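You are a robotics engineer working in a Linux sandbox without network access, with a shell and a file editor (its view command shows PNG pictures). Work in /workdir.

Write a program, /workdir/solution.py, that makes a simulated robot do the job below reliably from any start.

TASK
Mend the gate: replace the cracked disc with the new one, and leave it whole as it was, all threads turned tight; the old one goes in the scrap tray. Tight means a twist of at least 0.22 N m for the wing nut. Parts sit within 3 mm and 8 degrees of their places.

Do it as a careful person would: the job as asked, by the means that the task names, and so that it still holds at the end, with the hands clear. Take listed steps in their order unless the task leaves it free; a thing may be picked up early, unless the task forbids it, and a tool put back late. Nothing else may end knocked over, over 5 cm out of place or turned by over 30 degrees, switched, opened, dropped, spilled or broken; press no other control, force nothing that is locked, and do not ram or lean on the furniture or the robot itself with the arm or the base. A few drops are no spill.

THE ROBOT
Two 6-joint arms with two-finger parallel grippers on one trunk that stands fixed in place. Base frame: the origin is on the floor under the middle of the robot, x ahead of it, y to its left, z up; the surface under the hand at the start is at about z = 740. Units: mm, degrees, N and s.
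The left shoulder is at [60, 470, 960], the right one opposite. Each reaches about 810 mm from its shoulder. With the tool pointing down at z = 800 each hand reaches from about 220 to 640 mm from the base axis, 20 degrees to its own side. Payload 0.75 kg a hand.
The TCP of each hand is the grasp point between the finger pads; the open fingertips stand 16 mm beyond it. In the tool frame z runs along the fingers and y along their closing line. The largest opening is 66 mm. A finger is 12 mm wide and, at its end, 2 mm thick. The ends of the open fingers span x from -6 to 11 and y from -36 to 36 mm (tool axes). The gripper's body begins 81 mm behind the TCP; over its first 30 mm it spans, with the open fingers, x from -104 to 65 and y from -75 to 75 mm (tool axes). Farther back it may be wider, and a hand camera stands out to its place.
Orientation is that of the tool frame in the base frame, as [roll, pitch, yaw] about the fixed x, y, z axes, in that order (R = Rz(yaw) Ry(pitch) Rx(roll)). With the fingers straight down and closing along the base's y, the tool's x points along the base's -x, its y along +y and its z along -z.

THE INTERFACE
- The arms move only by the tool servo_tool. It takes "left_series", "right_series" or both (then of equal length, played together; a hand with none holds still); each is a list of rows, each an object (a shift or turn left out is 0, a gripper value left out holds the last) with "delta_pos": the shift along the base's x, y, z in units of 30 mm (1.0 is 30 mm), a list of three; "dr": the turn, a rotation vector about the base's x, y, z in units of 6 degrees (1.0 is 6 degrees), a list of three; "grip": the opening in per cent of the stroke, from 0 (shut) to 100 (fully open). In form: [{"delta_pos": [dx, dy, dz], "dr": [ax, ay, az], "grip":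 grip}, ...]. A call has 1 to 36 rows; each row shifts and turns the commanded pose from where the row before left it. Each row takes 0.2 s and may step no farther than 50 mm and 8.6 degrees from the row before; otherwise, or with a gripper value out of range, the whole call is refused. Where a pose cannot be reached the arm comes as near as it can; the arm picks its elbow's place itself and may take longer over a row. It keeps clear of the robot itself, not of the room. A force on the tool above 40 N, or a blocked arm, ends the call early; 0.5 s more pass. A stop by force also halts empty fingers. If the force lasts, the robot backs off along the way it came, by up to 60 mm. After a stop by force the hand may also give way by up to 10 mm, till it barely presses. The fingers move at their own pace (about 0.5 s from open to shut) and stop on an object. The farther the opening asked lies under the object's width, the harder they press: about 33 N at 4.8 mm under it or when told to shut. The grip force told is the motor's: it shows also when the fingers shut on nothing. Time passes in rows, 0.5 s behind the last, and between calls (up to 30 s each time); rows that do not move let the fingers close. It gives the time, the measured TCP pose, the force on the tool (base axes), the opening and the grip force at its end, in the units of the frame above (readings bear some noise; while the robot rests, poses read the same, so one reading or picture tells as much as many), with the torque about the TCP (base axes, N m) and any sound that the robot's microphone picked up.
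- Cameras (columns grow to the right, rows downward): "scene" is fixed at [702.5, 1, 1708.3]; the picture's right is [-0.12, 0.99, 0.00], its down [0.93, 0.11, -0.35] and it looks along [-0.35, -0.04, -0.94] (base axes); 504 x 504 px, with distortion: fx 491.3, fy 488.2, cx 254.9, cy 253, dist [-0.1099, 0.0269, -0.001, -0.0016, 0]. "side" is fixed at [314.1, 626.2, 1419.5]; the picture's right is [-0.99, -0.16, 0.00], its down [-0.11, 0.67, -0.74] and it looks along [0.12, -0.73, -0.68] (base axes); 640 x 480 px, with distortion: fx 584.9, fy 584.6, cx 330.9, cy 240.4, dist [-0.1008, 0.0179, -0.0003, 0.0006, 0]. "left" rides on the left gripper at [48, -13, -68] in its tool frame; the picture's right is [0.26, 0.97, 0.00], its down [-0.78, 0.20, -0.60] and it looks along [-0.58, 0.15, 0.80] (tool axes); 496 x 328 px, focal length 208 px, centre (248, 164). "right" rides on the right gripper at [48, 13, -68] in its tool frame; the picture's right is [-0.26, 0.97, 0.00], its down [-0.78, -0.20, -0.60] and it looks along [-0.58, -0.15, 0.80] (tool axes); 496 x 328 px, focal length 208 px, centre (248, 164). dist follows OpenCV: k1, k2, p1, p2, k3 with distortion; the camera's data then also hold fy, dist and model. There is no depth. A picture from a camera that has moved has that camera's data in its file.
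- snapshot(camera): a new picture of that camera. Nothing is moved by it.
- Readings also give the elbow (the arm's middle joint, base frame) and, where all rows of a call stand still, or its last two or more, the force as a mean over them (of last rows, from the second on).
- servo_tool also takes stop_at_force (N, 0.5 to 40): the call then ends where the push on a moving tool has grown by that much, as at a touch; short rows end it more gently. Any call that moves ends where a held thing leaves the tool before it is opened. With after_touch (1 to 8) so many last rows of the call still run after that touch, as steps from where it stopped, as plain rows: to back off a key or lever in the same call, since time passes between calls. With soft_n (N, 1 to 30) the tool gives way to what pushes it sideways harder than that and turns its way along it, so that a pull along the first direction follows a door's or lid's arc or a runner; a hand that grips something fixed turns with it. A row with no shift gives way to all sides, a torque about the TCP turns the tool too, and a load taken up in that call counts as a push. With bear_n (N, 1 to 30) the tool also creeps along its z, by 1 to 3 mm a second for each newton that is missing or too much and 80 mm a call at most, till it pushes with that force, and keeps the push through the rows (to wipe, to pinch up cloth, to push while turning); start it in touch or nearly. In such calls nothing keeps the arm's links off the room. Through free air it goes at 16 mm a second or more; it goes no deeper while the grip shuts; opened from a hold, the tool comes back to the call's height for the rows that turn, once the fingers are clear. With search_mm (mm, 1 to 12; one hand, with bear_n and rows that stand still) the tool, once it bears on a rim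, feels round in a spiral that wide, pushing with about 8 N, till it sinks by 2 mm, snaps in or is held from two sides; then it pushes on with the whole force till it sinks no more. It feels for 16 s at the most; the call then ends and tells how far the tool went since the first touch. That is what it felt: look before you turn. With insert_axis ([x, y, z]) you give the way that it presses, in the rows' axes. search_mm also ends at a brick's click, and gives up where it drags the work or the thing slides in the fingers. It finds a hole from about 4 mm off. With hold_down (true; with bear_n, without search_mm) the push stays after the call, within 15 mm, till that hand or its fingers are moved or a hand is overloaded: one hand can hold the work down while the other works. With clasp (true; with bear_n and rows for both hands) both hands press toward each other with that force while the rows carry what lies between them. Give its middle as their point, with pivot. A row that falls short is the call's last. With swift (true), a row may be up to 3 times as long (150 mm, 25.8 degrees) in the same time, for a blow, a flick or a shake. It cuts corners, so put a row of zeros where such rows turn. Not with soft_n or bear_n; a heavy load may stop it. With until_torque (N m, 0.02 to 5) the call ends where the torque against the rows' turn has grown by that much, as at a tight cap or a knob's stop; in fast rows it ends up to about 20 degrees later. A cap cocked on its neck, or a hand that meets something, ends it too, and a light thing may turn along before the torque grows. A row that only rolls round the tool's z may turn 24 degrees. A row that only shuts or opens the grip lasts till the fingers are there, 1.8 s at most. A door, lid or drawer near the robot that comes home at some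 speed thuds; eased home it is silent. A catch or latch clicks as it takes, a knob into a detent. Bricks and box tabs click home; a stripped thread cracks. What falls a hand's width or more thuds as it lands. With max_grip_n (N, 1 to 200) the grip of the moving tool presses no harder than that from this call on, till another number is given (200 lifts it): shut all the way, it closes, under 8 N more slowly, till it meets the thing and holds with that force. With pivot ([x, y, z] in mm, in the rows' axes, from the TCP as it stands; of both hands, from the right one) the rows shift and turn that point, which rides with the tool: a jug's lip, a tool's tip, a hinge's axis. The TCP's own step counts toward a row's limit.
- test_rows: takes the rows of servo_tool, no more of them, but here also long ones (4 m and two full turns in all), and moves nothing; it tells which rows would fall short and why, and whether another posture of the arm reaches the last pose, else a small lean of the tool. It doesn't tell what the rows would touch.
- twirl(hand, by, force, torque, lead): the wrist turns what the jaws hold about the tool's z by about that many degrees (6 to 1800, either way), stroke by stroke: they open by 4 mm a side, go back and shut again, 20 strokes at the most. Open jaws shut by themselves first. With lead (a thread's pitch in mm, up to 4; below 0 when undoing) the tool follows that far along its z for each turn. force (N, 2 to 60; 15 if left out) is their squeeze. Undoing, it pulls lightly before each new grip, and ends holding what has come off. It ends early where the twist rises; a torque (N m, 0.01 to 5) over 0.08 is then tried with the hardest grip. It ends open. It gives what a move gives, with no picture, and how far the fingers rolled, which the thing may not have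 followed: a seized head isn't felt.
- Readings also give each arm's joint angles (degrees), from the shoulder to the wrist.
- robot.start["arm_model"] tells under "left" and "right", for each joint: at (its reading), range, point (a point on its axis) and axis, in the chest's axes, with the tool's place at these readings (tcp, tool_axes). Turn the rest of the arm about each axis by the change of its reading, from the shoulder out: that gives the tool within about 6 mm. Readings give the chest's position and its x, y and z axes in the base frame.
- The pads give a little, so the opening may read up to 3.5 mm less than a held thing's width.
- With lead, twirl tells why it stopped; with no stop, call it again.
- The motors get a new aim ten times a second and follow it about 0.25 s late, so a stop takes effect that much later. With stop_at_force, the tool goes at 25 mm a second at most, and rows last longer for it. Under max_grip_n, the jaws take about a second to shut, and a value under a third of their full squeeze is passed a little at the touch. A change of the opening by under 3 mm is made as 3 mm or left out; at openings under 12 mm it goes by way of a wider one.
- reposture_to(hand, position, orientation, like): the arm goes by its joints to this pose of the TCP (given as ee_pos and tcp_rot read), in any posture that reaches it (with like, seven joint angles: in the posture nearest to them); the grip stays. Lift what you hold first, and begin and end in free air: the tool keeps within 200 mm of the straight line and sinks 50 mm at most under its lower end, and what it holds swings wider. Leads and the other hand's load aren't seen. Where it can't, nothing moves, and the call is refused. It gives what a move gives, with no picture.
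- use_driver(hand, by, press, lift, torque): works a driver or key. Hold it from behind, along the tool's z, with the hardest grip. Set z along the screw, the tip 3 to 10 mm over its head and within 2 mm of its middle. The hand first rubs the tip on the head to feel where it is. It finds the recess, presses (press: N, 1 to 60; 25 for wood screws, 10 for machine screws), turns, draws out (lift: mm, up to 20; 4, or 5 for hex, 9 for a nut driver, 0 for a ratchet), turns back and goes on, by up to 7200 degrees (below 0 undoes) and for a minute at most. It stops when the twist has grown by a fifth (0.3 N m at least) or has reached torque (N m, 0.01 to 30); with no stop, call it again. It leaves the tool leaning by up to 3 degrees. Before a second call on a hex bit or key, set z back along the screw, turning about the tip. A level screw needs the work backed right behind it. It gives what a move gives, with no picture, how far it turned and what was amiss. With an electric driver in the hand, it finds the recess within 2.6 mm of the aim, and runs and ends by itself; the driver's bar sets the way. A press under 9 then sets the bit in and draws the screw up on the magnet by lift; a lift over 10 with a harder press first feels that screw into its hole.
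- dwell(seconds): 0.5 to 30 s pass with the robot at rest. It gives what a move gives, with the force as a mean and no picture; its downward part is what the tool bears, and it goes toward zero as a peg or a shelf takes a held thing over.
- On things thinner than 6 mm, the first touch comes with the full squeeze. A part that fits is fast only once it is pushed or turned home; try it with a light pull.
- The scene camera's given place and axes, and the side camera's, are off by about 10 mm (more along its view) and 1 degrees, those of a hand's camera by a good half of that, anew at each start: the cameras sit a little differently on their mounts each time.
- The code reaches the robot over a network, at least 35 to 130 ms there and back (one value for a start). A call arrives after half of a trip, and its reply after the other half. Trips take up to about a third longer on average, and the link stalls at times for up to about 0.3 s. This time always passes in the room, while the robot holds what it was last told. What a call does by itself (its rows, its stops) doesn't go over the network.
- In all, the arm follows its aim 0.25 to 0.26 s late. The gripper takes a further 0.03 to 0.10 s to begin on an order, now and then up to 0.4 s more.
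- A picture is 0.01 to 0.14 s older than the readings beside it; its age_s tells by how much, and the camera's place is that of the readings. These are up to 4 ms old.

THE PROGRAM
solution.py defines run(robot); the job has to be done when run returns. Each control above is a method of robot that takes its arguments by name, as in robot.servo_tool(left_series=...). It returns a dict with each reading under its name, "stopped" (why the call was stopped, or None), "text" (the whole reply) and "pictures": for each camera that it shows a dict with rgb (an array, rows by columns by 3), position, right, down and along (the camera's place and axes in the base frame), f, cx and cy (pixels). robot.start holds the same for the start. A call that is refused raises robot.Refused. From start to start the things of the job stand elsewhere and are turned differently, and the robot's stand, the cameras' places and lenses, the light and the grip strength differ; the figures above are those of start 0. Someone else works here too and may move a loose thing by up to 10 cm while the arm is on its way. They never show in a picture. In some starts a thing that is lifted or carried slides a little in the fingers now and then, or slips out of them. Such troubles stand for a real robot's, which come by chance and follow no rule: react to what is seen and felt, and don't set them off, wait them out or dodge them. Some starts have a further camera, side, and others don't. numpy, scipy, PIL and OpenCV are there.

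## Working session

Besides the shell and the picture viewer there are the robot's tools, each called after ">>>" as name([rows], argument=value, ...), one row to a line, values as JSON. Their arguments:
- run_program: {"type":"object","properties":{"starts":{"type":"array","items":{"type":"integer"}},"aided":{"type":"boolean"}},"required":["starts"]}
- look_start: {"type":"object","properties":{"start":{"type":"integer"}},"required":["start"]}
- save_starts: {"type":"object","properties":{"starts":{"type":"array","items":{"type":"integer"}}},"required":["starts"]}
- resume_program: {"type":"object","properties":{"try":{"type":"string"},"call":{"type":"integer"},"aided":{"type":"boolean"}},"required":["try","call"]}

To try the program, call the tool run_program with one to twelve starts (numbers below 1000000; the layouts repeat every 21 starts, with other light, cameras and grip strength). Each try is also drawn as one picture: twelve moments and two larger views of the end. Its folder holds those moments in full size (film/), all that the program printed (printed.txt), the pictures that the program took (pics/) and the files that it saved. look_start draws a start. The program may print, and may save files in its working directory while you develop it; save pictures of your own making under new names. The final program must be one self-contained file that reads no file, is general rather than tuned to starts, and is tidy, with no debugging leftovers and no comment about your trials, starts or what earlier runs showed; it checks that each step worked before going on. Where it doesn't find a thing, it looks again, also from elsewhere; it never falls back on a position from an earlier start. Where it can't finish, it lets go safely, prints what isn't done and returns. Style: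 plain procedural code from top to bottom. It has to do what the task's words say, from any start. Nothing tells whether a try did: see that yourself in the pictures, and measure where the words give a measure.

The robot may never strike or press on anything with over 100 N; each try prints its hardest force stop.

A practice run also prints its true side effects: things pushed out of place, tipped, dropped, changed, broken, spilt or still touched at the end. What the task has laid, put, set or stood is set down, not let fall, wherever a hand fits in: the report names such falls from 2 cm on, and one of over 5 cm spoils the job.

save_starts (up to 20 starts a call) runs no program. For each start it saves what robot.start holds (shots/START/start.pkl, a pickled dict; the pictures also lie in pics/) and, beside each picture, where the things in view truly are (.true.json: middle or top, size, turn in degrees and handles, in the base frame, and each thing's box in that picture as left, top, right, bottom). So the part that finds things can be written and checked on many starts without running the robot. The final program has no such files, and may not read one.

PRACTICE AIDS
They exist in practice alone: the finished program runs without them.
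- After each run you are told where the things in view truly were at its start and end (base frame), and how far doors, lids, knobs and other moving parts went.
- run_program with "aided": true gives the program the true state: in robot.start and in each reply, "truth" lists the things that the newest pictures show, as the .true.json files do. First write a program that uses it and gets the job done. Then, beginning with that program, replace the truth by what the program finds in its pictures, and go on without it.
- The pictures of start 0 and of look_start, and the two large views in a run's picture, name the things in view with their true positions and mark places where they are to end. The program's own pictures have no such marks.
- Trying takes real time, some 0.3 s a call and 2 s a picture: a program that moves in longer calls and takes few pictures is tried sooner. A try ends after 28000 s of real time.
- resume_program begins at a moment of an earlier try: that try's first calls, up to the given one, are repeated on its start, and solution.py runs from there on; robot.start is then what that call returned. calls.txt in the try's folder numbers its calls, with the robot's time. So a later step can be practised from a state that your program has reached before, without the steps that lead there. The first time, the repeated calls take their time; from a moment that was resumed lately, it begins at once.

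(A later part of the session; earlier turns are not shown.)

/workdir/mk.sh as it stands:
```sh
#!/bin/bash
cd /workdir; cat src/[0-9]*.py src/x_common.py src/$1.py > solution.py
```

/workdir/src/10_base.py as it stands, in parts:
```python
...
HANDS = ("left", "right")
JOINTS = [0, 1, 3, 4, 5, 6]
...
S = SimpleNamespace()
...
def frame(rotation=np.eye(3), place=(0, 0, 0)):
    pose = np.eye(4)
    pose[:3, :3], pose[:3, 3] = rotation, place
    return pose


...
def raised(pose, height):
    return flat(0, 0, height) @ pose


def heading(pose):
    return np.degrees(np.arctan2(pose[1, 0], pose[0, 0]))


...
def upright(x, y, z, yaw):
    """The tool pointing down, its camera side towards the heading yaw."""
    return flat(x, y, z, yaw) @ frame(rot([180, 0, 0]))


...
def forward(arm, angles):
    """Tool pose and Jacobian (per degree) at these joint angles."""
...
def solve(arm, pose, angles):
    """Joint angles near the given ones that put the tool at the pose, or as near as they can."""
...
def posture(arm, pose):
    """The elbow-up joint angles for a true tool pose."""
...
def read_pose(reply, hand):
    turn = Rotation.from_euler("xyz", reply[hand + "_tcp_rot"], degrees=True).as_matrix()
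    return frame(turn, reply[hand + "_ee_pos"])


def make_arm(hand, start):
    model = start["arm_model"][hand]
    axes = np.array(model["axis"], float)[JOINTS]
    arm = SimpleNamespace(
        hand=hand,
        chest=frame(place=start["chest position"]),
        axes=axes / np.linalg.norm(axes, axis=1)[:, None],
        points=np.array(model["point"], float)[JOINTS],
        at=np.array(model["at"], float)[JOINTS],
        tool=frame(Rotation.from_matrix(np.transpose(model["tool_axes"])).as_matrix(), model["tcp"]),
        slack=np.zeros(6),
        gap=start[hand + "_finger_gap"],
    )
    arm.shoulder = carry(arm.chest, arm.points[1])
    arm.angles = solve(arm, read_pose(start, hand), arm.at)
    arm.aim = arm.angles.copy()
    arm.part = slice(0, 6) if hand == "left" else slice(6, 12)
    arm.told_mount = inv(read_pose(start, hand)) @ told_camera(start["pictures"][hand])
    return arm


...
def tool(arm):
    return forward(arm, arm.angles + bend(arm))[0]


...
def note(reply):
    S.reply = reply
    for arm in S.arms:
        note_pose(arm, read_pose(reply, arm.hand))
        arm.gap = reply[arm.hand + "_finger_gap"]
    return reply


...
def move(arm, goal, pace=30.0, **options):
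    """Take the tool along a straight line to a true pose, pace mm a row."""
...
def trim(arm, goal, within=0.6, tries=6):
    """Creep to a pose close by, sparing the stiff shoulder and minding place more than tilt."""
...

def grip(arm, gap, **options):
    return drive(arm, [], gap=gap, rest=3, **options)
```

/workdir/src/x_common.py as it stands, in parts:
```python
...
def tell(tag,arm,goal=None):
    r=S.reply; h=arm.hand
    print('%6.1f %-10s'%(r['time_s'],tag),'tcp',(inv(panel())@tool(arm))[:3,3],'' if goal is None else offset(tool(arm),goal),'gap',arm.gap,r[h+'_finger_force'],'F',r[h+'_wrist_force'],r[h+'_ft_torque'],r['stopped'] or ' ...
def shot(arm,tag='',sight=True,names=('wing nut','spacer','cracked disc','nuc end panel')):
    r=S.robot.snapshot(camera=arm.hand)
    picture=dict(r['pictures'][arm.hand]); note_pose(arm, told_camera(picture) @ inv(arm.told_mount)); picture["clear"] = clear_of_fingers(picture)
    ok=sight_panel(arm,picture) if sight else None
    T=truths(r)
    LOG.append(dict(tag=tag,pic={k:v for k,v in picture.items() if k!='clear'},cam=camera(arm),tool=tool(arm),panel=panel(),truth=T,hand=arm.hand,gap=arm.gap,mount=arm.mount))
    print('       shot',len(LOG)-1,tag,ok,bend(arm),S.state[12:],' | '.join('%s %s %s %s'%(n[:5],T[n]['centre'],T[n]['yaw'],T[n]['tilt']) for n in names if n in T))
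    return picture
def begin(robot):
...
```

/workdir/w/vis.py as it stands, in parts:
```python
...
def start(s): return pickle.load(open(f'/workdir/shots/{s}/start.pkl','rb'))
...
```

View /workdir/w/m.png

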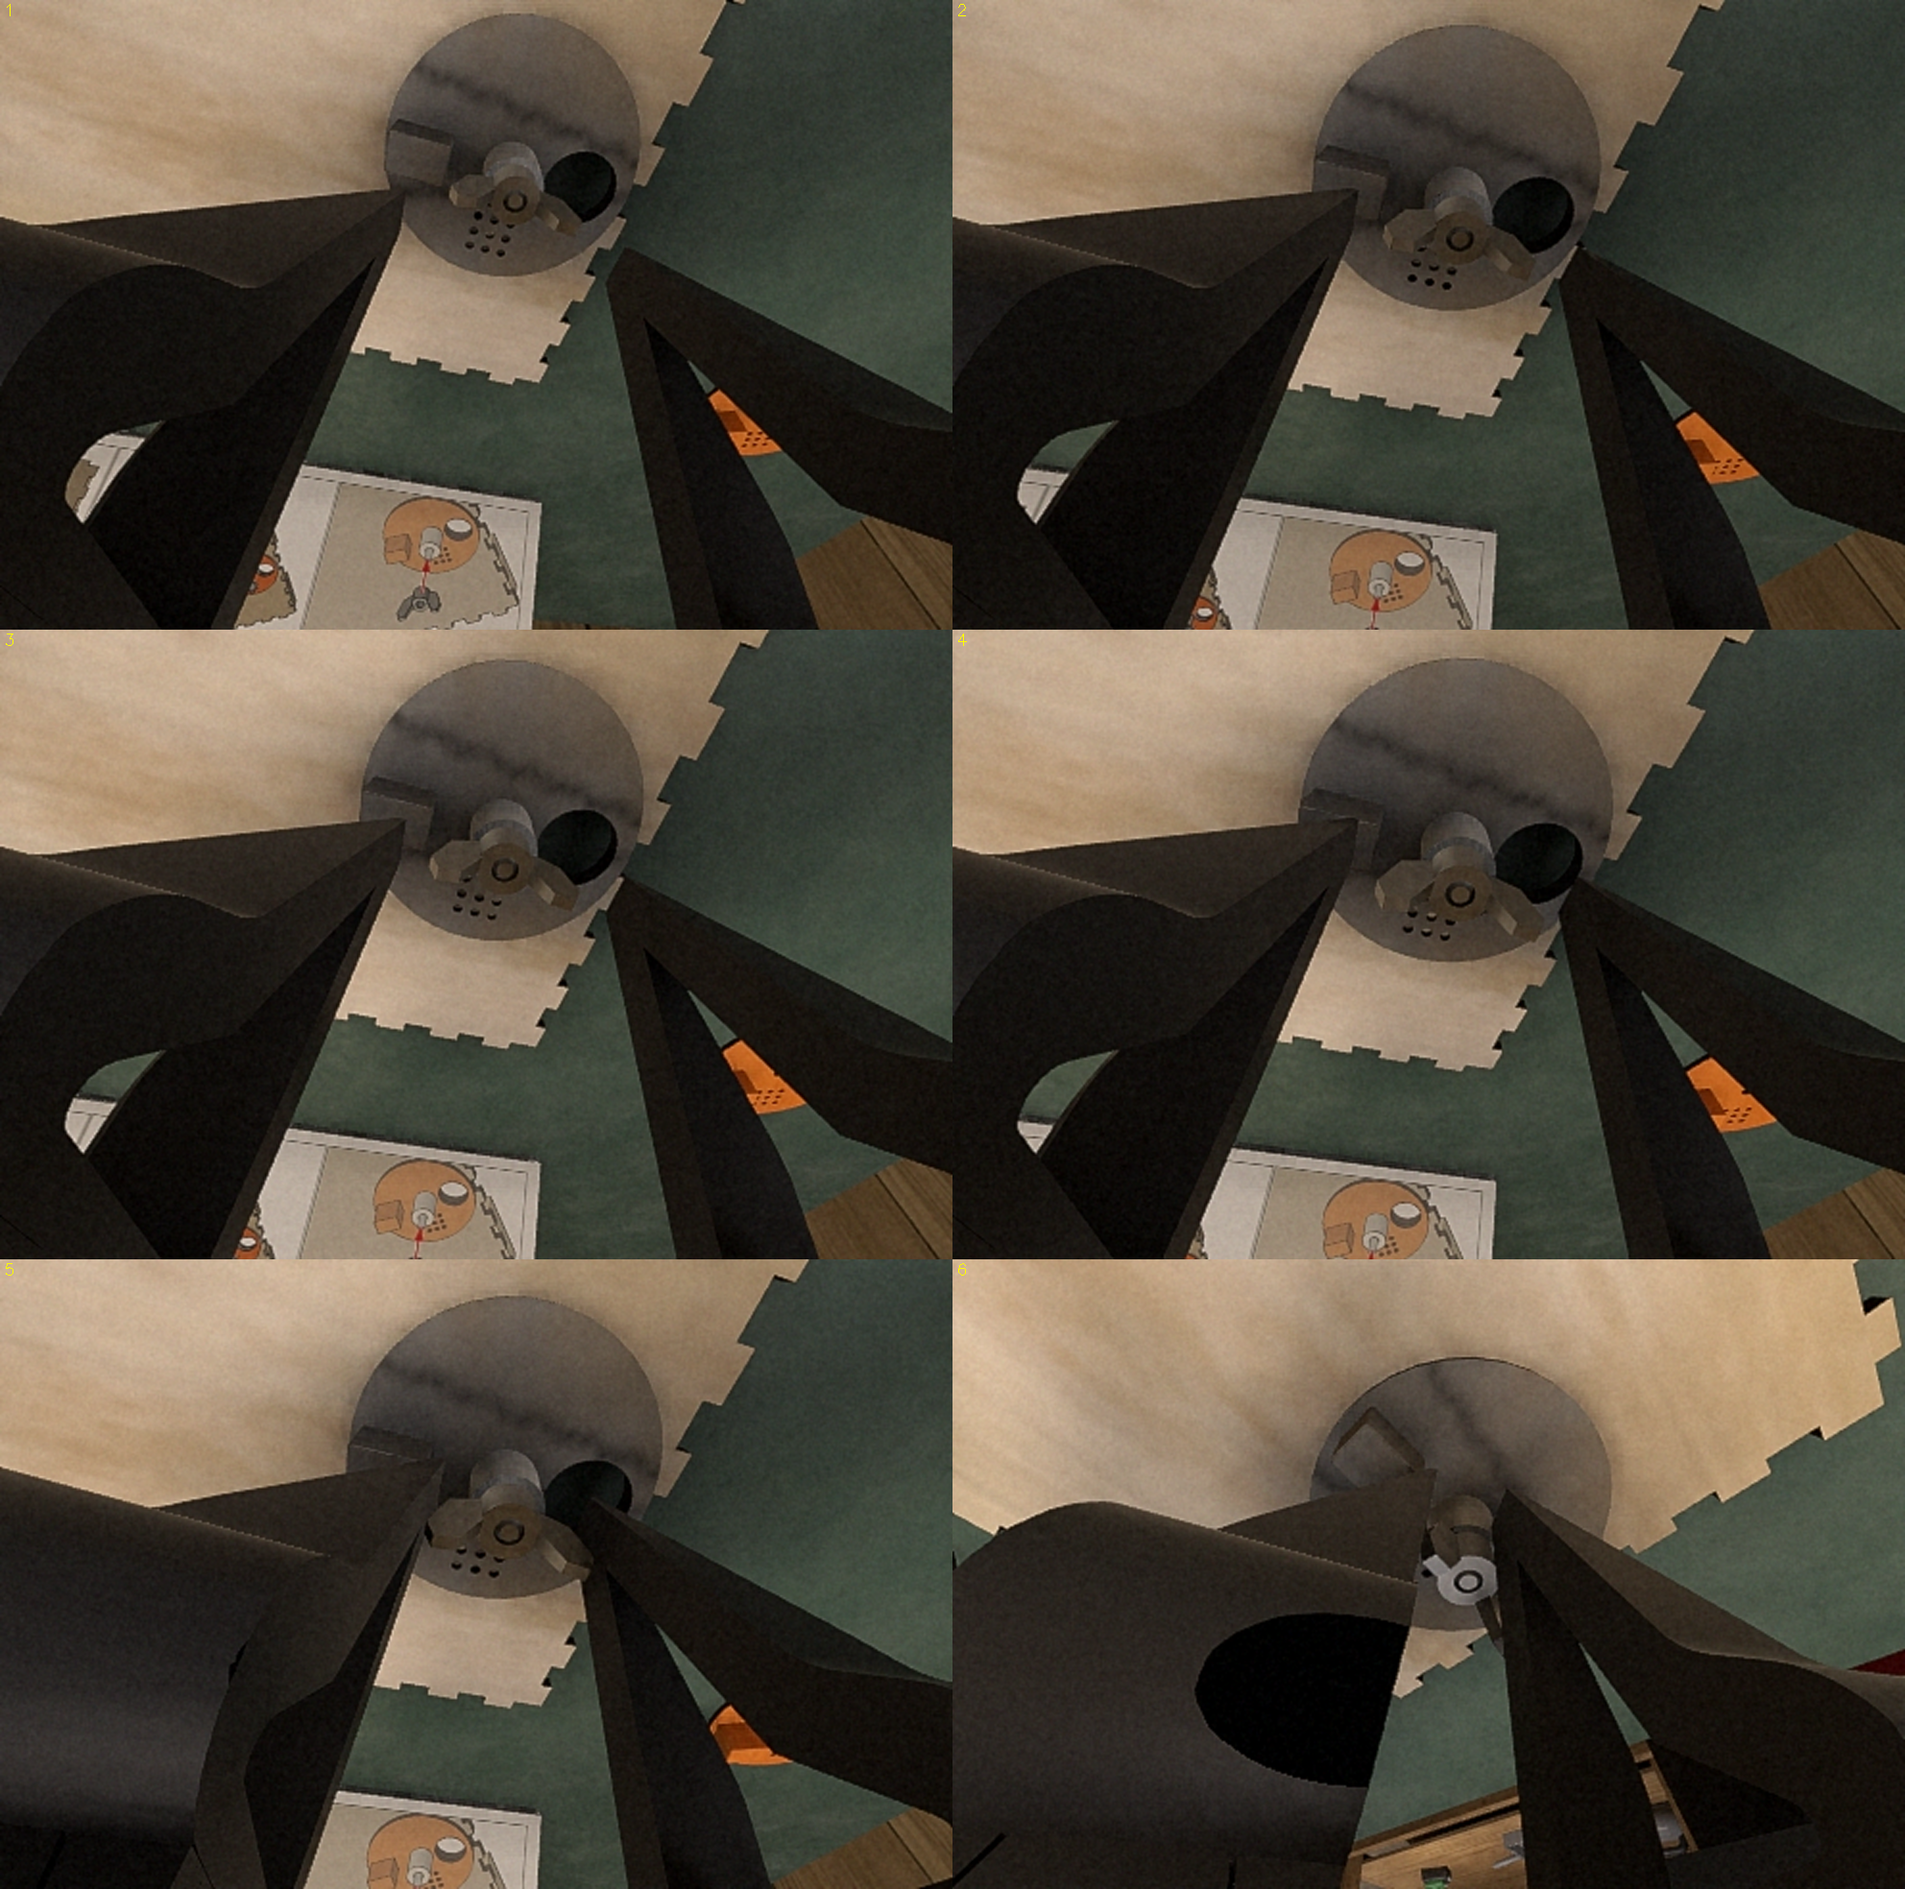

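View /workdir/runs/005_start0/film.png

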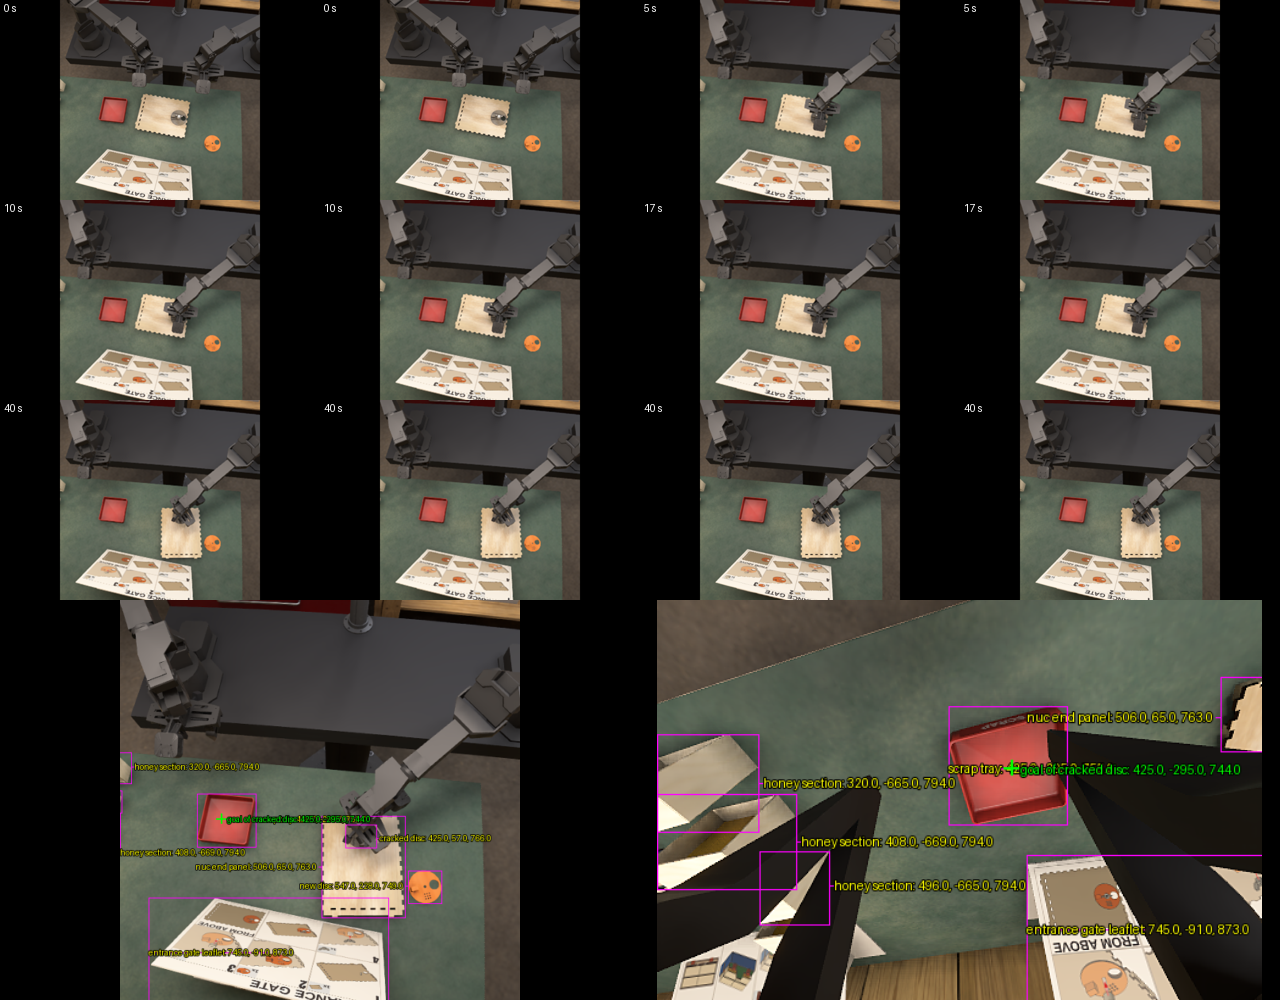

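```bash
cd /workdir; cat > w/b3.py <<'E'
import sys,time; sys.path.insert(0,'/workdir/w'); import vis, pickle
exec(open('/workdir/src/10_base.py').read()+open('/workdir/src/20_vision.py').read())
for s in (1,2,4,10):
  for hh in HANDS:
    L=pickle.load(open(f'runs/004_start{s}/log.pkl','rb')); a=make_arm(hh,vis.start(s)); E=[];Tq=[]
    for tag,h,c,r in L:
        if tag=='snap' or h!=hh: continue
        q=solve(a,read_pose(r,h),np.array(r[h+'_joint angles'])[JOINTS]); qc=solve(a,frame(c[1].as_matrix(),c[0]),q)
        J=forward(a,q)[1]; w=np.r_[r[h+'_wrist_force'],r[h+'_ft_torque']]
        tau=np.degrees(J[:3]).T@w[:3]/1000+J[3:].T@w[3:]
        E.append(qc-q); Tq.append(tau)
    E=np.array(E);Tq=np.array(Tq)
    print(s,hh,len(E),'k',np.array([np.polyfit(E[:,j],Tq[:,j],1)[0] for j in range(6)]),'corr',np.array([np.corrcoef(E[:,j],Tq[:,j])[0,1] for j in range(6)]),'tau',Tq.min(0),Tq.max(0))
E
python w/b3.py
```

```text
1 left 47 k [-0.61 -0.37 -3.11 -0.03 -0.68 -0.01] corr [-0.26 -0.22 -0.58 -0.06 -0.1  -0.13] tau [-0.76 -2.12 -4.55 -0.19 -3.77 -0.05] [0.76 2.8  4.59 0.3  3.45 0.06]
1 right 12 k [-0.48 -1.05 -2.17  0.31  1.55 -0.02] corr [-0.35 -0.57 -0.75  0.74  0.71 -0.36] tau [-0.4  -2.55 -3.2  -0.1  -1.72 -0.04] [0.25 1.88 3.77 0.2  2.3  0.05]
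2 left 47 k [-0.92  0.15 -3.15 -0.17  2.17 -0.04] corr [-0.42  0.11 -0.68 -0.25  0.47 -0.35] tau [-0.87 -2.31 -4.42 -0.31 -3.56 -0.07] [0.44 2.71 4.29 0.21 3.07 0.08]
2 right 12 k [-0.34 -1.04 -1.93  0.11  1.34  0.02] corr [-0.46 -0.76 -0.7   0.26  0.73  0.33] tau [-0.49 -1.79 -2.31 -0.19 -1.37 -0.04] [0.15 2.49 2.84 0.14 1.9  0.04]
4 left 47 k [-0.87  0.14 -3.97 -0.09  4.16 -0.01] corr [-0.35  0.11 -0.77 -0.17  0.63 -0.06] tau [-0.86 -1.96 -4.57 -0.25 -3.66 -0.07] [0.63 2.79 4.55 0.26 3.28 0.05]
4 right 12 k [-0.36 -1.29 -1.81 -0.07  0.83  0.03] corr [-0.22 -0.65 -0.46 -0.17  0.28  0.11] tau [-0.38 -2.3  -2.78 -0.12 -1.58 -0.05] [0.25 2.88 4.17 0.12 3.09 0.06]
10 left 47 k [-0.62 -0.28 -3.55  0.15 -0.81 -0.02] corr [-0.3  -0.16 -0.5   0.23 -0.11 -0.14] tau [-1.13 -2.13 -4.77 -0.36 -3.9  -0.07] [0.46 2.96 4.84 0.17 3.43 0.08]
10 right 12 k [-0.08 -0.92 -3.21 -0.02  2.27 -0.02] corr [-0.08 -0.53 -0.86 -0.06  0.66 -0.2 ] tau [-0.41 -2.24 -2.88 -0.2  -1.47 -0.06] [0.33 1.97 3.83 0.05 2.33 0.03]
```

```bash
cd /workdir; cat > w/b4.py <<'E'
import sys,time; sys.path.insert(0,'/workdir/w'); import vis, pickle
for s in range(0,40,2):
    d=vis.start(s); print(s,d['left_tcp_rot'],d['right_tcp_rot'],d['left_ee_pos'],d['right_ee_pos'])
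E
python w/b4.py
```

```text
0 [179.5, -0.5, 179.8] [-179.4, -0.5, 180.0] [335.1, 115.4, 1005.1] [333.7, -117.1, 1017.5]
2 [179.4, -0.3, 179.9] [-179.7, -0.3, -179.9] [341.5, 95.3, 1000.5] [345.3, -303.6, 989.0]
4 [179.5, -0.3, 179.9] [-179.5, -0.4, 180.0] [315.0, 162.7, 1080.1] [377.2, -180.6, 1014.7]
6 [179.4, -0.4, 179.9] [-179.4, -0.4, -180.0] [309.8, 172.5, 1075.8] [332.9, -120.7, 988.1]
8 [179.3, -0.4, 179.9] [-179.5, -0.4, -180.0] [275.2, 91.7, 1071.1] [314.4, -163.6, 1078.1]
10 [179.4, -0.5, 179.8] [-179.5, -0.4, 179.9] [394.3, 138.1, 956.0] [317.4, -156.8, 1053.2]
12 [179.5, -0.4, -180.0] [-179.4, -0.4, -179.9] [304.5, 180.9, 1069.6] [283.1, -62.4, 1045.5]
14 [179.5, -0.4, 179.9] [-179.5, -0.3, 180.0] [319.0, 155.0, 1059.8] [323.8, -143.1, 1038.6]
16 [179.2, -0.5, 179.9] [-179.6, -0.3, 180.0] [351.1, 40.2, 954.8] [299.8, -189.0, 1081.7]
18 [179.5, -0.5, 179.8] [-179.4, -0.4, -179.9] [382.4, 168.7, 988.7] [328.3, -132.4, 1010.5]
20 [179.4, -0.4, 179.9] [-180.0, -0.5, -179.9] [349.8, 52.2, 987.8] [360.0, -353.1, 1005.6]
22 [179.6, -0.5, 179.9] [-179.6, -0.5, 179.7] [376.9, 180.6, 984.3] [362.9, -207.3, 991.8]
24 [179.7, -0.5, 179.9] [-179.4, -0.4, -180.0] [367.2, 199.0, 1004.2] [335.7, -111.8, 986.7]
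26 [179.6, -0.6, 179.9] [-179.3, -0.4, -180.0] [361.5, 210.1, 1012.1] [329.6, -130.2, 1006.9]
28 [179.3, -0.5, 179.9] [-179.6, -0.4, -179.8] [347.7, 65.0, 995.5] [373.3, -188.8, 1020.8]
30 [179.2, -0.5, 179.9] [-180.0, -0.6, -179.9] [348.8, 61.6, 993.7] [410.8, -325.0, 985.5]
32 [179.4, -0.4, -180.0] [-179.6, -0.5, 180.0] [347.3, 68.7, 987.9] [373.7, -241.5, 1039.0]
34 [179.6, -0.4, 179.9] [-179.4, -0.5, 180.0] [345.8, 236.3, 1050.5] [340.0, -98.4, 1022.5]
36 [179.3, -0.3, 179.9] [-179.5, -0.6, -179.9] [262.7, 123.8, 1071.3] [380.4, -173.2, 997.2]
38 [179.5, -0.5, 179.9] [-179.4, -0.3, 180.0] [338.5, 103.6, 992.3] [328.8, -131.4, 989.3]
```

```bash
cd /workdir; python - <<'E'
s=open('src/10_base.py').read()
s=s.replace("""    arm.aim = arm.angles.copy()
""","""    arm.aim = solve(arm, upright(*start[hand + "_ee_pos"], 180), arm.angles)
""")
s=s.replace('''def grip(arm''','''def roll(arm, by, pace=23.0, **options):
    """Turn the hand about its own axis, anticlockwise seen from above."""
    count = int(abs(by) / pace) + 1
    axis = -forward(arm, arm.aim)[0][:3, 2]
    arm.aim[5] += by
    arm.slack[5] += by
    return note(S.robot.servo_tool(**{arm.hand + "_series": [{"dr": list(axis * by / count / 6)}] * count}, **options))


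def lean_on(arm, depth):
    """Aim this much lower than before, whatever is in the way."""
    aimed = forward(arm, arm.aim)[0]
    angles = solve(arm, raised(aimed, -depth), arm.aim)
    arm.slack, arm.aim = arm.slack + angles - arm.aim, angles
    count = int(abs(depth) / 10) + 1
    return note(S.robot.servo_tool(**{arm.hand + "_series": [{"delta_pos": [0, 0, -depth / count / 30]}] * count}))


def grip(arm''')
open('src/10_base.py','w').write(s)
E
cat > src/x2.py <<'E'
def experiment(robot):
    arm,other=begin(robot)
    yaw=S.state[14]+90
    yaw=min((yaw,yaw+180),key=lambda y:abs(posture(arm,upright(*S.state[12:14],790,y))[5]+90))
    for z in (860,825,810):
        g=upright(*S.state[12:14],z,yaw); move(arm,g,gap=46); tell('down',arm,g); shot(arm)
    g=upright(*S.state[12:14],799,yaw); move(arm,g,pace=6); tell('down',arm,g); print(trim(arm,g)); tell('trim',arm,g); shot(arm)
    grip(arm,0,max_grip_n=25); tell('grip',arm,g); shot(arm)
    for i in range(4):
        lean_on(arm,12); tell('lean',arm,g); print('   e',arm.aim-arm.angles); shot(arm)
    for i in range(12):
        roll(arm,15,5); tell('roll',arm); print('   e',arm.aim-arm.angles); shot(arm)
    lean_on(arm,-48); tell('lean',arm); shot(arm)
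    for i in range(14):
        grip(arm,46); roll(arm,-180); tell('back',arm); shot(arm)
        g=upright(*S.state[12:14],799,heading(tool(arm))); trim(arm,g); tell('trim',arm,g)
        grip(arm,0); tell('grip',arm); roll(arm,180); tell('roll',arm); shot(arm)
E
./mk.sh x2
```

```text
(no output)
```

>>> run_program(starts=[0], aided=true)

```text
start 0: the program ran to its end; ended at 247 s after 222 calls; force stops 1, the hardest at 40 N; side effects: none; picture: runs/006_start0/film.png
truly, at the start (base frame, mm): nuc end panel middle [427.0, -33.0, 763.0], turned -95.0 degrees; new disc middle [547.0, 228.0, 749.0], turned -72.0 degrees; spacer middle [434.0, 48.0, 768.0], turned -95.0 degrees; wing nut middle [434.0, 48.0, 786.0], turned -95.0 degrees; cracked disc middle [434.0, 48.0, 766.0], turned -95.0 degrees; scrap top [425.0, -295.0, 744.0], turned -90.0 degrees; scrap tray middle [425.0, -295.0, 755.0], turned -90.0 degrees; entrance gate leaflet middle [745.0, -91.0, 873.0], turned -95.0 degrees
truly, at the end (base frame, mm): nuc end panel middle [441.0, 164.0, 763.0], turned 81.0 degrees; new disc middle [479.0, 315.0, 749.0], turned -152.0 degrees; spacer middle [428.0, 84.0, 768.0], turned 81.0 degrees; wing nut middle [428.0, 84.0, 786.0], turned 95.0 degrees; cracked disc middle [428.0, 84.0, 766.0], turned 81.0 degrees; scrap top [425.0, -295.0, 744.0], turned -90.0 degrees; scrap tray middle [425.0, -295.0, 755.0], turned -90.0 degrees; entrance gate leaflet middle [775.0, -91.0, 873.0], turned -97.0 degrees; honey section middle [320.0, -665.0, 794.0], turned -88.0 degrees; honey section middle [408.0, -669.0, 794.0], turned -91.0 degrees; honey section middle [496.0, -665.0, 794.0], turned -89.0 degrees
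0   56.30 -101.85] wing  [429.0, 82.0, 786.0] 95.0 0 | space [429.0, 82.0, 768.0] 81.0 0 | crack [429.0, 82.0, 766.0] 81.0 0 | nuc e [441.0, 162.0, 763.0] 81.0 0
 213.5 trim       tcp [-2.81 -3.78 33.01] [ 3.12 -3.53  8.99 -1.59 -1.42 -0.01] gap 46.0 0.2 F [11.7, -10.5, -0.6] [0.23, 0.12, -0.03] 
 215.9 grip       tcp [-4.17 -5.39 30.51]  gap 0.0 12.5 F [6.7, -5.8, -1.8] [0.13, 0.07, 0.01] 
 218.1 roll       tcp [ -8.55 -11.51  25.53]  gap 0.0 12.2 F [9.5, -9.1, -3.1] [0.08, 0.2, 0.04] 
       shot 45  False [ 3.38 -5.73 12.12 -2.11 -6.17 -4.14] [ 432.50   56.30 -101.85] wing  [429.0, 82.0, 786.0] 95.0 0 | space [429.0, 82.0, 768.0] 81.0 0 | crack [429.0, 82.0, 766.0] 81.0 0 | nuc e [441.0, 162.0, 763.0] 81.0 0
 222.1 back       tcp [-1.41 -3.03 44.15]  gap 46.4 0.0 F [-13.9, 14.1, 0.2] [-0.17, -0.16, 0.03] 
       shot 46  False [ 3.38 -5.73 12.12 -2.11 -6.17 -4.14] [ 432.50   56.30 -101.85] wing  [429.0, 84.0, 786.0] 95.0 0 | space [429.0, 84.0, 768.0] 81.0 0 | crack [429.0, 84.0, 766.0] 81.0 0 | nuc e [441.0, 164.0, 763.0] 81.0 0
 227.5 trim       tcp [  0.35   1.70  42.53] [-1.59  0.69 -0.53 -0.15  0.07 -0.27] gap 46.4 0.0 F [9.5, -9.3, -0.2] [0.2, 0.1, 0.0] 
 230.1 grip       tcp [ 0.68 -0.97 40.18]  gap 0.0 13.1 F [4.8, -3.7, 0.1] [0.09, 0.15, -0.01] 
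 232.3 roll       tcp [-5.06 -8.27 31.48]  gap 0.0 13.1 F [13.0, -13.7, -3.4] [0.13, 0.25, 0.03] 
       shot 47  False [ 3.38 -5.73 12.12 -2.11 -6.17 -4.14] [ 432.50   56.30 -101.85] wing  [429.0, 84.0, 786.0] 95.0 0 | space [429.0, 84.0, 768.0] 81.0 0 | crack [429.0, 84.0, 766.0] 81.0 0 | nuc e [441.0, 164.0, 763.0] 81.0 0
 236.4 back       tcp [  0.39   0.45  49.73]  gap 46.0 0.1 F [-12.1, 11.9, 2.2] [-0.13, -0.04, 0.05] 
       shot 48  False [ 3.38 -5.73 12.12 -2.11 -6.17 -4.14] [ 432.50   56.30 -101.85] wing  [429.0, 84.0, 786.0] 95.0 0 | space [429.0, 84.0, 768.0] 81.0 0 | crack [429.0, 84.0, 766.0] 81.0 0 | nuc e [441.0, 164.0, 763.0] 81.0 0
 241.8 trim       tcp [ 0.66 -0.90 40.25] [ 1.02  0.46  1.75 -0.96 -0.87 -0.27] gap 46.0 0.0 F [11.1, -10.2, -1.3] [-0.08, -0.18, -0.03] 
 244.4 grip       tcp [-0.38 -3.32 40.15]  gap 0.0 19.6 F [3.4, -3.3, -0.8] [0.07, 0.21, -0.03] 
 246.7 roll       tcp [ -5.59 -10.58  32.85]  gap 0.0 19.5 F [4.5, -3.4, -4.2] [-0.15, 0.04, 0.02] 
       shot 49  False [ 3.38 -5.73 12.12 -2.11 -6.17 -4.14] [ 432.50   56.30 -101.85] wing  [428.0, 84.0, 786.0] 95.0 0 | space [428.0, 84.0, 768.0] 81.0 0 | crack [428.0, 84.0, 766.0] 81.0 0 | nuc e [441.0, 164.0, 763.0] 81.0 0
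```

```bash
cd /workdir; sed -n 9,100p runs/006_start0/printed.txt | sed -e 's/| space.*| nuc e/| P/' | cut -c1-210
```

```text
  14.8 down       tcp [ 0.69 -6.79 88.92] [  6.83   0.03 -46.92  -2.39  -1.21  40.40] gap 46.0 0.2 F [-1.9, 3.6, -1.2] [-0.05, 0.04, 0.0] 
False
  20.4 trim       tcp [-2.61 -2.97 39.14] [ 2.70 -2.89  2.86  1.26  0.86  0.18] gap 46.0 0.1 F [-12.9, 12.2, 1.1] [-0.15, -0.13, 0.01] 
       shot 3  True [ 1.77 -4.62  8.10 -4.02 -4.09 -3.60] [ 433.84   53.35 -100.64] wing  [445.0, 44.0, 786.0] -97.0 0 | P [435.0, -37.0, 763.0] -97.0 0
  23.0 grip       tcp [ -6.54 -15.96  44.27] [ 16.00 -14.38  -2.27   0.77   2.02   3.37] gap 0.0 9.5 F [-1.2, 0.6, 2.2] [0.2, 0.13, 0.01] 
       shot 4  False [ 1.77 -4.62  8.10 -4.02 -4.09 -3.60] [ 433.84   53.35 -100.64] wing  [452.0, 48.0, 786.0] -99.0 0 | P [440.0, -32.0, 763.0] -99.0 0
  24.4 lean       tcp [ -5.31 -14.29  41.57] [ 14.58 -12.86   0.43   1.19   2.29   3.40] gap 0.0 9.5 F [-4.9, 4.4, 10.4] [0.28, 0.06, 0.05] 
   e [   -1.41    10.25     8.95     0.05   -25.22 -1319.98]
       shot 5  False [ 1.77 -4.62  8.10 -4.02 -4.09 -3.60] [ 433.84   53.35 -100.64] wing  [452.0, 48.0, 786.0] -99.0 0 | P [440.0, -33.0, 763.0] -99.0 0
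  25.7 lean       tcp [ -3.04 -11.03  41.11] [ 11.80 -10.02   0.89   2.14   3.04   3.36] gap 0.0 9.4 F [2.2, -3.0, 20.3] [0.33, 0.03, 0.02] 
   e [   -1.35    11.98     7.84    -0.00   -24.64 -1319.98]
       shot 6  False [ 1.77 -4.62  8.10 -4.02 -4.09 -3.60] [ 433.84   53.35 -100.64] wing  [455.0, 45.0, 786.0] -99.0 0 | P [442.0, -35.0, 763.0] -99.0 0
  27.0 lean       tcp [-0.89 -8.32 40.86] [ 9.53 -7.41  1.14  2.98  3.78  3.44] gap 0.0 9.5 F [-3.8, 4.4, 27.1] [0.39, 0.01, 0.04] 
   e [   -1.34    13.83     6.50     0.01   -24.02 -1319.94]
       shot 7  False [ 1.77 -4.62  8.10 -4.02 -4.09 -3.60] [ 433.84   53.35 -100.64] wing  [458.0, 42.0, 786.0] -99.0 0 | P [445.0, -38.0, 763.0] -99.0 0
  28.7 lean       tcp [ 2.03 -5.13 41.50] [ 6.93 -3.95  0.50  3.93  4.62  3.54] gap 0.0 0.2 F [3.8, -5.1, 1.8] [0.26, 0.14, -0.06] stopped in row 2 (left hand): the force on the tool passed its limit at 40 N (t
   e [   -1.36    15.72     5.20     0.02   -23.34 -1319.92]
       shot 8  False [ 1.77 -4.62  8.10 -4.02 -4.09 -3.60] [ 433.84   53.35 -100.64] wing  [461.0, 39.0, 786.0] -99.0 0 | P [448.0, -41.0, 763.0] -99.0 0
  30.4 roll       tcp [ 3.15 -4.70 41.45]  gap 0.0 0.3 F [5.1, -5.7, 1.8] [0.16, 0.25, 0.01] 
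   e [   -1.33    15.74     5.14    -0.28   -22.96 -1319.44]
       shot 9  True [ 2.12 -5.41 10.80 -2.87 -4.40 -1.96] [ 434.52   52.87 -101.14] wing  [461.0, 39.0, 786.0] -99.0 0 | P [448.0, -41.0, 763.0] -99.0 0
  32.1 roll       tcp [  2.20 -19.22  35.39]  gap 0.4 1.9 F [-3.3, 1.5, 1.3] [-0.22, -0.21, 0.01] 
   e [   -1.32    15.91     4.77    -0.69   -22.29 -1319.05]
       shot 10  True [ 2.13 -5.64 11.29 -2.60 -5.13 -1.87] [ 434.92   52.61 -101.48] wing  [461.0, 39.0, 786.0] -99.0 0 | P [448.0, -41.0, 763.0] -99.0 0
  33.7 roll       tcp [  1.86 -21.70  32.61]  gap 0.0 0.0 F [8.0, -9.9, -0.7] [0.07, 0.11, -0.02] 
   e [   -1.29    15.98     4.04    -0.87   -21.78 -1319.00]
       shot 11  True [ 2.09 -5.69 11.44 -2.48 -5.47 -1.88] [ 435.08   52.45 -101.55] wing  [461.0, 39.0, 786.0] -99.0 0 | P [448.0, -41.0, 763.0] -99.0 0
  35.2 roll       tcp [ -0.02 -22.18  28.98]  gap 0.0 0.0 F [4.4, -4.1, -1.6] [0.14, -0.01, -0.06] 
   e [   -1.21    15.97     3.31    -0.71   -21.06 -1318.87]
       shot 12  True [ 2.09 -5.69 11.48 -2.47 -5.67 -1.88] [ 435.16   52.38 -101.59] wing  [461.0, 39.0, 786.0] -99.0 0 | P [448.0, -41.0, 763.0] -99.0 0
  36.8 roll       tcp [ -0.23 -21.95  26.98]  gap 0.0 0.0 F [9.0, -10.7, -1.3] [0.16, 0.21, 0.0] 
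   e [   -1.21    15.99     2.85    -0.61   -20.37 -1319.16]
       shot 13  True [ 2.10 -5.65 11.42 -2.47 -5.77 -1.87] [ 435.15   52.42 -101.63] wing  [461.0, 39.0, 786.0] -99.0 0 | P [448.0, -41.0, 763.0] -99.0 0
  38.3 roll       tcp [ -2.88 -23.29  22.12]  gap 0.0 0.0 F [4.3, -4.5, -3.9] [-0.13, -0.1, 0.02] 
   e [   -1.21    16.04     1.71    -0.13   -19.40 -1319.54]
       shot 14  True [ 2.09 -5.56 11.30 -2.48 -5.82 -1.85] [ 435.07   52.51 -101.63] wing  [461.0, 39.0, 786.0] -99.0 0 | P [448.0, -41.0, 763.0] -99.0 0
  39.8 roll       tcp [ -2.67 -22.13  22.23]  gap 0.0 0.1 F [11.6, -11.3, -2.9] [0.13, 0.19, -0.01] 
   e [   -1.30    16.09     1.69     0.30   -19.32 -1319.84]
       shot 15  True [ 2.09 -5.53 11.25 -2.49 -5.83 -1.82] [ 435.04   52.57 -101.68] wing  [461.0, 39.0, 786.0] -99.0 0 | P [448.0, -41.0, 763.0] -99.0 0
  41.4 roll       tcp [ -1.92 -23.32  21.63]  gap 0.0 0.0 F [11.8, -12.4, -3.8] [0.2, 0.14, -0.07] 
   e [   -1.52    16.26     1.22     0.57   -18.88 -1319.78]
       shot 16  True [ 2.09 -5.54 11.17 -2.51 -5.80 -1.83] [ 434.98   52.67 -101.72] wing  [461.0, 39.0, 786.0] -99.0 0 | P [448.0, -41.0, 763.0] -99.0 0
  42.9 roll       tcp [ -2.56 -22.18  21.83]  gap 0.0 0.1 F [11.7, -11.7, -3.7] [0.14, 0.22, 0.02] 
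   e [   -1.57    16.29     1.09     1.17   -18.69 -1320.63]
       shot 17  True [ 2.10 -5.48 11.08 -2.53 -5.74 -1.81] [ 434.89   52.83 -101.80] wing  [461.0, 39.0, 786.0] -99.0 0 | P [448.0, -41.0, 763.0] -99.0 0
  44.4 roll       tcp [ -2.86 -22.36  22.28]  gap 0.0 0.0 F [1.7, -2.6, -4.6] [-0.08, 0.04, 0.0] 
   e [   -1.73    16.34     1.14     1.74   -19.03 -1320.91]
       shot 18  True [ 2.11 -5.48 11.07 -2.62 -5.72 -1.76] [ 434.91   52.86 -101.88] wing  [461.0, 39.0, 786.0] -99.0 0 | P [448.0, -41.0, 763.0] -99.0 0
  46.0 roll       tcp [ -2.71 -22.27  23.25]  gap 0.0 0.1 F [-4.6, 5.6, -3.0] [-0.17, -0.1, 0.0] 
   e [   -1.89    16.37     1.27     2.24   -19.26 -1321.28]
       shot 19  False [ 2.11 -5.48 11.07 -2.62 -5.72 -1.76] [ 434.91   52.86 -101.88] wing  [461.0, 39.0, 786.0] -99.0 0 | P [448.0, -41.0, 763.0] -99.0 0
  47.7 roll       tcp [ -2.39 -21.89  24.80]  gap 0.0 0.1 F [-5.1, 6.2, -2.6] [-0.18, -0.17, -0.06] 
   e [   -1.95    16.40     1.54     2.41   -19.62 -1321.22]
       shot 20  False [ 2.11 -5.48 11.07 -2.62 -5.72 -1.76] [ 434.91   52.86 -101.88] wing  [461.0, 39.0, 786.0] -99.0 0 | P [448.0, -41.0, 763.0] -99.0 0
  49.6 lean       tcp [ -1.99 -20.69  64.05]  gap 0.0 0.0 F [-1.4, 2.3, -5.5] [-0.18, -0.14, -0.04] 
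       shot 21  True [ 2.16 -5.67 11.05 -2.83 -5.54 -1.49] [ 435.54   52.17 -101.78] wing  [461.0, 39.0, 786.0] -99.0 0 | P [448.0, -41.0, 763.0] -99.0 0
  53.5 back       tcp [  1.83 -15.41  87.09]  gap 46.2 0.0 F [-11.4, 12.5, -0.1] [-0.24, -0.13, 0.02] 
       shot 22  True [ 2.06 -5.80 11.13 -2.72 -5.09 -1.76] [ 436.63   50.98 -101.70] wing  [461.0, 39.0, 786.0] -99.0 0 | P [448.0, -41.0, 763.0] -99.0 0
  58.5 trim       tcp [  1.63   1.76  37.23] [-1.39  1.95  4.77  1.10  0.88 -0.13] gap 46.2 0.2 F [-10.5, 12.8, 7.8] [-0.36, -0.13, 0.0] 
  60.5 grip       tcp [  2.75   1.11  34.66]  gap 31.0 22.7 F [-11.7, 11.7, 5.2] [-0.25, -0.18, -0.02] 
  62.8 roll       tcp [-1.59 -1.53 34.98]  gap 30.6 20.0 F [-5.0, 7.8, 10.9] [-0.08, 0.08, -0.54] 
       shot 23  False [ 2.06 -5.80 11.13 -2.72 -5.09 -1.76] [ 436.63   50.98 -101.70] wing  [450.0, 43.0, 786.0] 71.0 0 | P [492.0, 112.0, 763.0] 59.0 0
  66.8 back       tcp [ 1.98 -0.35 35.03]  gap 46.0 0.8 F [-11.0, 12.2, 5.7] [-0.4, 0.18, 0.39] 
       shot 24  True [ 3.38 -5.73 12.12 -2.11 -6.17 -4.14] [ 432.50   56.30 -101.85] wing  [461.0, 35.0, 786.0] -83.0 0 | P [454.0, -46.0, 763.0] -95.0 0
  71.9 trim       tcp [  0.05   0.27  35.68] [-0.25  0.10  6.32 -2.78 -2.23 -0.01] gap 45.8 0.1 F [17.3, -17.1, -4.6] [0.05, -0.06, 0.08] 
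  74.1 grip       tcp [ 1.53 -1.89 36.60]  gap 31.7 19.5 F [16.2, -16.8, -0.4] [0.15, 0.14, 0.1] 
  76.3 roll       tcp [-1.80 -6.55 34.32]  gap 31.7 18.7 F [1.8, -1.7, -0.4] [-0.15, 0.15, 0.06] 
       shot 25  False [ 3.38 -5.73 12.12 -2.11 -6.17 -4.14] [ 432.50   56.30 -101.85] wing  [455.0, 59.0, 790.0] 86.0 3 | P [487.0, 134.0, 772.0] 67.0 3
  80.0 back       tcp [  5.78   3.04  56.55]  gap 45.5 0.1 F [-15.9, 14.7, 0.1] [-0.17, -0.14, -0.01] 
       shot 26  False [ 3.38 -5.73 12.12 -2.11 -6.17 -4.14] [ 432.50   56.30 -101.85] wing  [458.0, 63.0, 786.0] 103.0 0 | P [466.0, 143.0, 763.0] 84.0 0
  85.7 trim       tcp [ 13.30  16.63  52.87] [-13.54  16.43 -10.87   0.89   0.65   0.02] gap 45.5 0.0 F [-14.6, 14.2, 0.6] [-0.06, -0.15, -0.03] 
  88.1 grip       tcp [ 14.23  16.72  49.15]  gap 0.0 20.1 F [5.8, -4.7, 0.5] [0.11, 0.19, 0.0] 
  90.4 roll       tcp [  6.92   7.17  33.75]  gap 0.0 20.3 F [-3.4, 4.6, -3.7] [-0.2, -0.11, 0.02] 
       shot 27  False [ 3.38 -5.73 12.12 -2.11 -6.17 -4.14] [ 432.50   56.30 -101.85] wing  [453.0, 67.0, 786.0] 103.0 0 | P [461.0, 148.0, 763.0] 84.0 0
  94.3 back       tcp [ 13.56  16.64  53.63]  gap 46.0 0.1 F [-9.5, 9.1, 0.5] [-0.09, 0.03, 0.04] 
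       shot 28  False [ 3.38 -5.73 12.12 -2.11 -6.17 -4.14] [ 432.50   56.30 -101.85] wing  [456.0, 68.0, 786.0] 104.0 0 | P [463.0, 149.0, 763.0] 85.0 0
  99.7 trim       tcp [  1.83   2.02  45.99] [-1.60  2.21 -3.99 -0.03 -0.28 -0.21] gap 46.0 0.0 F [-2.1, 1.0, -4.7] [0.22, 0.13, -0.02] 
 102.1 grip       tcp [  3.77   5.09  50.62]  gap 0.0 11.6 F [-4.1, 4.3, -3.5] [-0.14, -0.13, 0.03] 
 104.4 roll       tcp [-0.57  3.99 50.27]  gap 0.0 13.0 F [6.7, -5.3, -3.0] [-0.15, -0.04, 0.0] 
       shot 29  False [ 3.38 -5.73 12.12 -2.11 -6.17 -4.14] [ 432.50   56.30 -101.85] wing  [459.0, 70.0, 786.0] 105.0 0 | P [462.0, 151.0, 763.0] 88.0 0
 108.3 back       tcp [  4.29  10.74  71.17]  gap 46.2 0.0 F [-14.3, 14.1, -0.5] [-0.19, -0.11, 0.0] 
       shot 30  False [ 3.38 -5.73 12.12 -2.11 -6.17 -4.14] [ 432.50   56.30 -101.85] wing  [459.0, 69.0, 786.0] 104.0 0 | P [462.0, 150.0, 763.0] 88.0 0
 114.0 trim       tcp [  3.25   5.52  44.86] [-4.74  4.31 -2.86 -0.61 -0.62 -0.08] gap 46.2 0.0 F [-10.7, 10.0, -1.6] [-0.12, -0.19, 0.03] 
 116.4 grip       tcp [  3.86   6.81  47.75]  gap 0.0 15.8 F [-11.0, 11.2, -2.2] [-0.12, -0.22, 0.0] 
 118.6 roll       tcp [  0.20   1.17  34.93]  gap 0.0 16.5 F [5.8, -5.9, -3.4] [-0.2, -0.08, 0.02] 
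       shot 31  False [ 3.38 -5.73 12.12 -2.11 -6.17 -4.14] [ 432.50   56.30 -101.85] wing  [451.0, 69.0, 786.0] 103.0 0 | P [456.0, 150.0, 763.0] 87.0 0
 122.5 back       tcp [  5.12   7.95  52.41]  gap 46.0 0.0 F [-14.8, 14.3, 1.1] [-0.22, -0.14, 0.0] 
       shot 32  False [ 3.38 -5.73 12.12 -2.11 -6.17 -4.14] [ 432.50   56.30 -101.85] wing  [451.0, 69.0, 786.0] 102.0 0 | P [456.0, 150.0, 763.0] 87.0 0
 127.8 trim       tcp [  0.98   2.15  42.26] [-1.91  1.40 -0.26 -0.49 -0.72 -0.05] gap 46.0 0.1 F [17.1, -16.2, -1.9] [0.13, 0.2, -0.05] 
 130.2 grip       tcp [  0.28   2.02  43.04]  gap 0.0 16.2 F [10.4, -9.8, -2.5] [0.17, 0.19, 0.01] 
 132.4 roll       tcp [-4.12 -1.98 42.67]  gap 0.0 16.9 F [-1.0, 1.2, -4.6] [-0.2, -0.14, 0.04] 
       shot 33  False [ 3.38 -5.73 12.12 -2.11 -6.17 -4.14] [ 432.50   56.30 -101.85] wing  [451.0, 69.0, 786.0] 102.0 0 | P [456.0, 150.0, 763.0] 87.0 0
```

```bash
cd /workdir; sed -n 1,9p runs/006_start0/printed.txt | sed -e 's/| space.*| nuc e/| P/' | cut -c1-210; head -20 runs/006_start0/calls.txt | cut -c1-250
```

```text
left 73 True [ 0.48  0.03 -0.02 -2.75 -0.17 -1.21]
right 75 True [ 0.74  0.18 -0.34 -1.31 -0.26 -1.92]
   8.2 down       tcp [-3.63 -2.59 93.23] [ 2.23 -3.86  9.77 -1.76 -1.58 -0.21] gap 46.0 0.1 F [-10.2, 10.4, -0.1] [0.17, 0.01, 0.01] 
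       shot 0  True [ 0.95  0.21 -0.22 -2.72  0.09 -1.05] [435.11  48.56 -95.59] wing  [434.0, 48.0, 786.0] -95.0 0 | P [427.0, -33.0, 763.0] -95.0 0
  11.1 down       tcp [-1.82 -4.53 88.23] [  4.34  -2.26 -20.23  -1.72  -1.64  39.75] gap 46.0 0.1 F [-5.7, 6.6, -1.6] [-0.25, -0.11, 0.05] 
       shot 1  True [ 1.02  0.23 -0.27 -2.88  0.05 -0.98] [435.14  48.56 -95.57] wing  [434.0, 48.0, 786.0] -95.0 0 | P [427.0, -33.0, 763.0] -95.0 0
  12.9 down       tcp [-0.24 -5.96 88.66] [  5.90  -0.81 -35.66  -2.30  -1.28  40.19] gap 46.0 0.0 F [-7.5, 10.2, -1.8] [-0.16, -0.03, 0.05] 
       shot 2  True [ 1.08  0.25 -0.28 -2.99  0.03 -0.92] [435.35  48.36 -95.53] wing  [434.0, 48.0, 786.0] -95.0 0 | P [427.0, -33.0, 763.0] -95.0 0
  14.8 down       tcp [ 0.69 -6.79 88.92] [  6.83   0.03 -46.92  -2.39  -1.21  40.40] gap 46.0 0.2 F [-1.9, 3.6, -1.2] [-0.05, 0.04, 0.0] 
1 2.8 s servo_tool
2 8.2 s servo_tool
3 8.4 s snapshot
4 10.2 s servo_tool
5 11.1 s servo_tool
6 11.2 s snapshot
7 12.1 s servo_tool
8 12.9 s servo_tool
9 13.1 s snapshot
10 13.9 s servo_tool
11 14.8 s servo_tool
12 16.4 s servo_tool
13 17.2 s servo_tool
14 18.0 s servo_tool
15 18.8 s servo_tool
16 19.6 s servo_tool
17 20.4 s servo_tool
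18 20.6 s snapshot
19 23.0 s servo_tool
20 23.1 s snapshot
```

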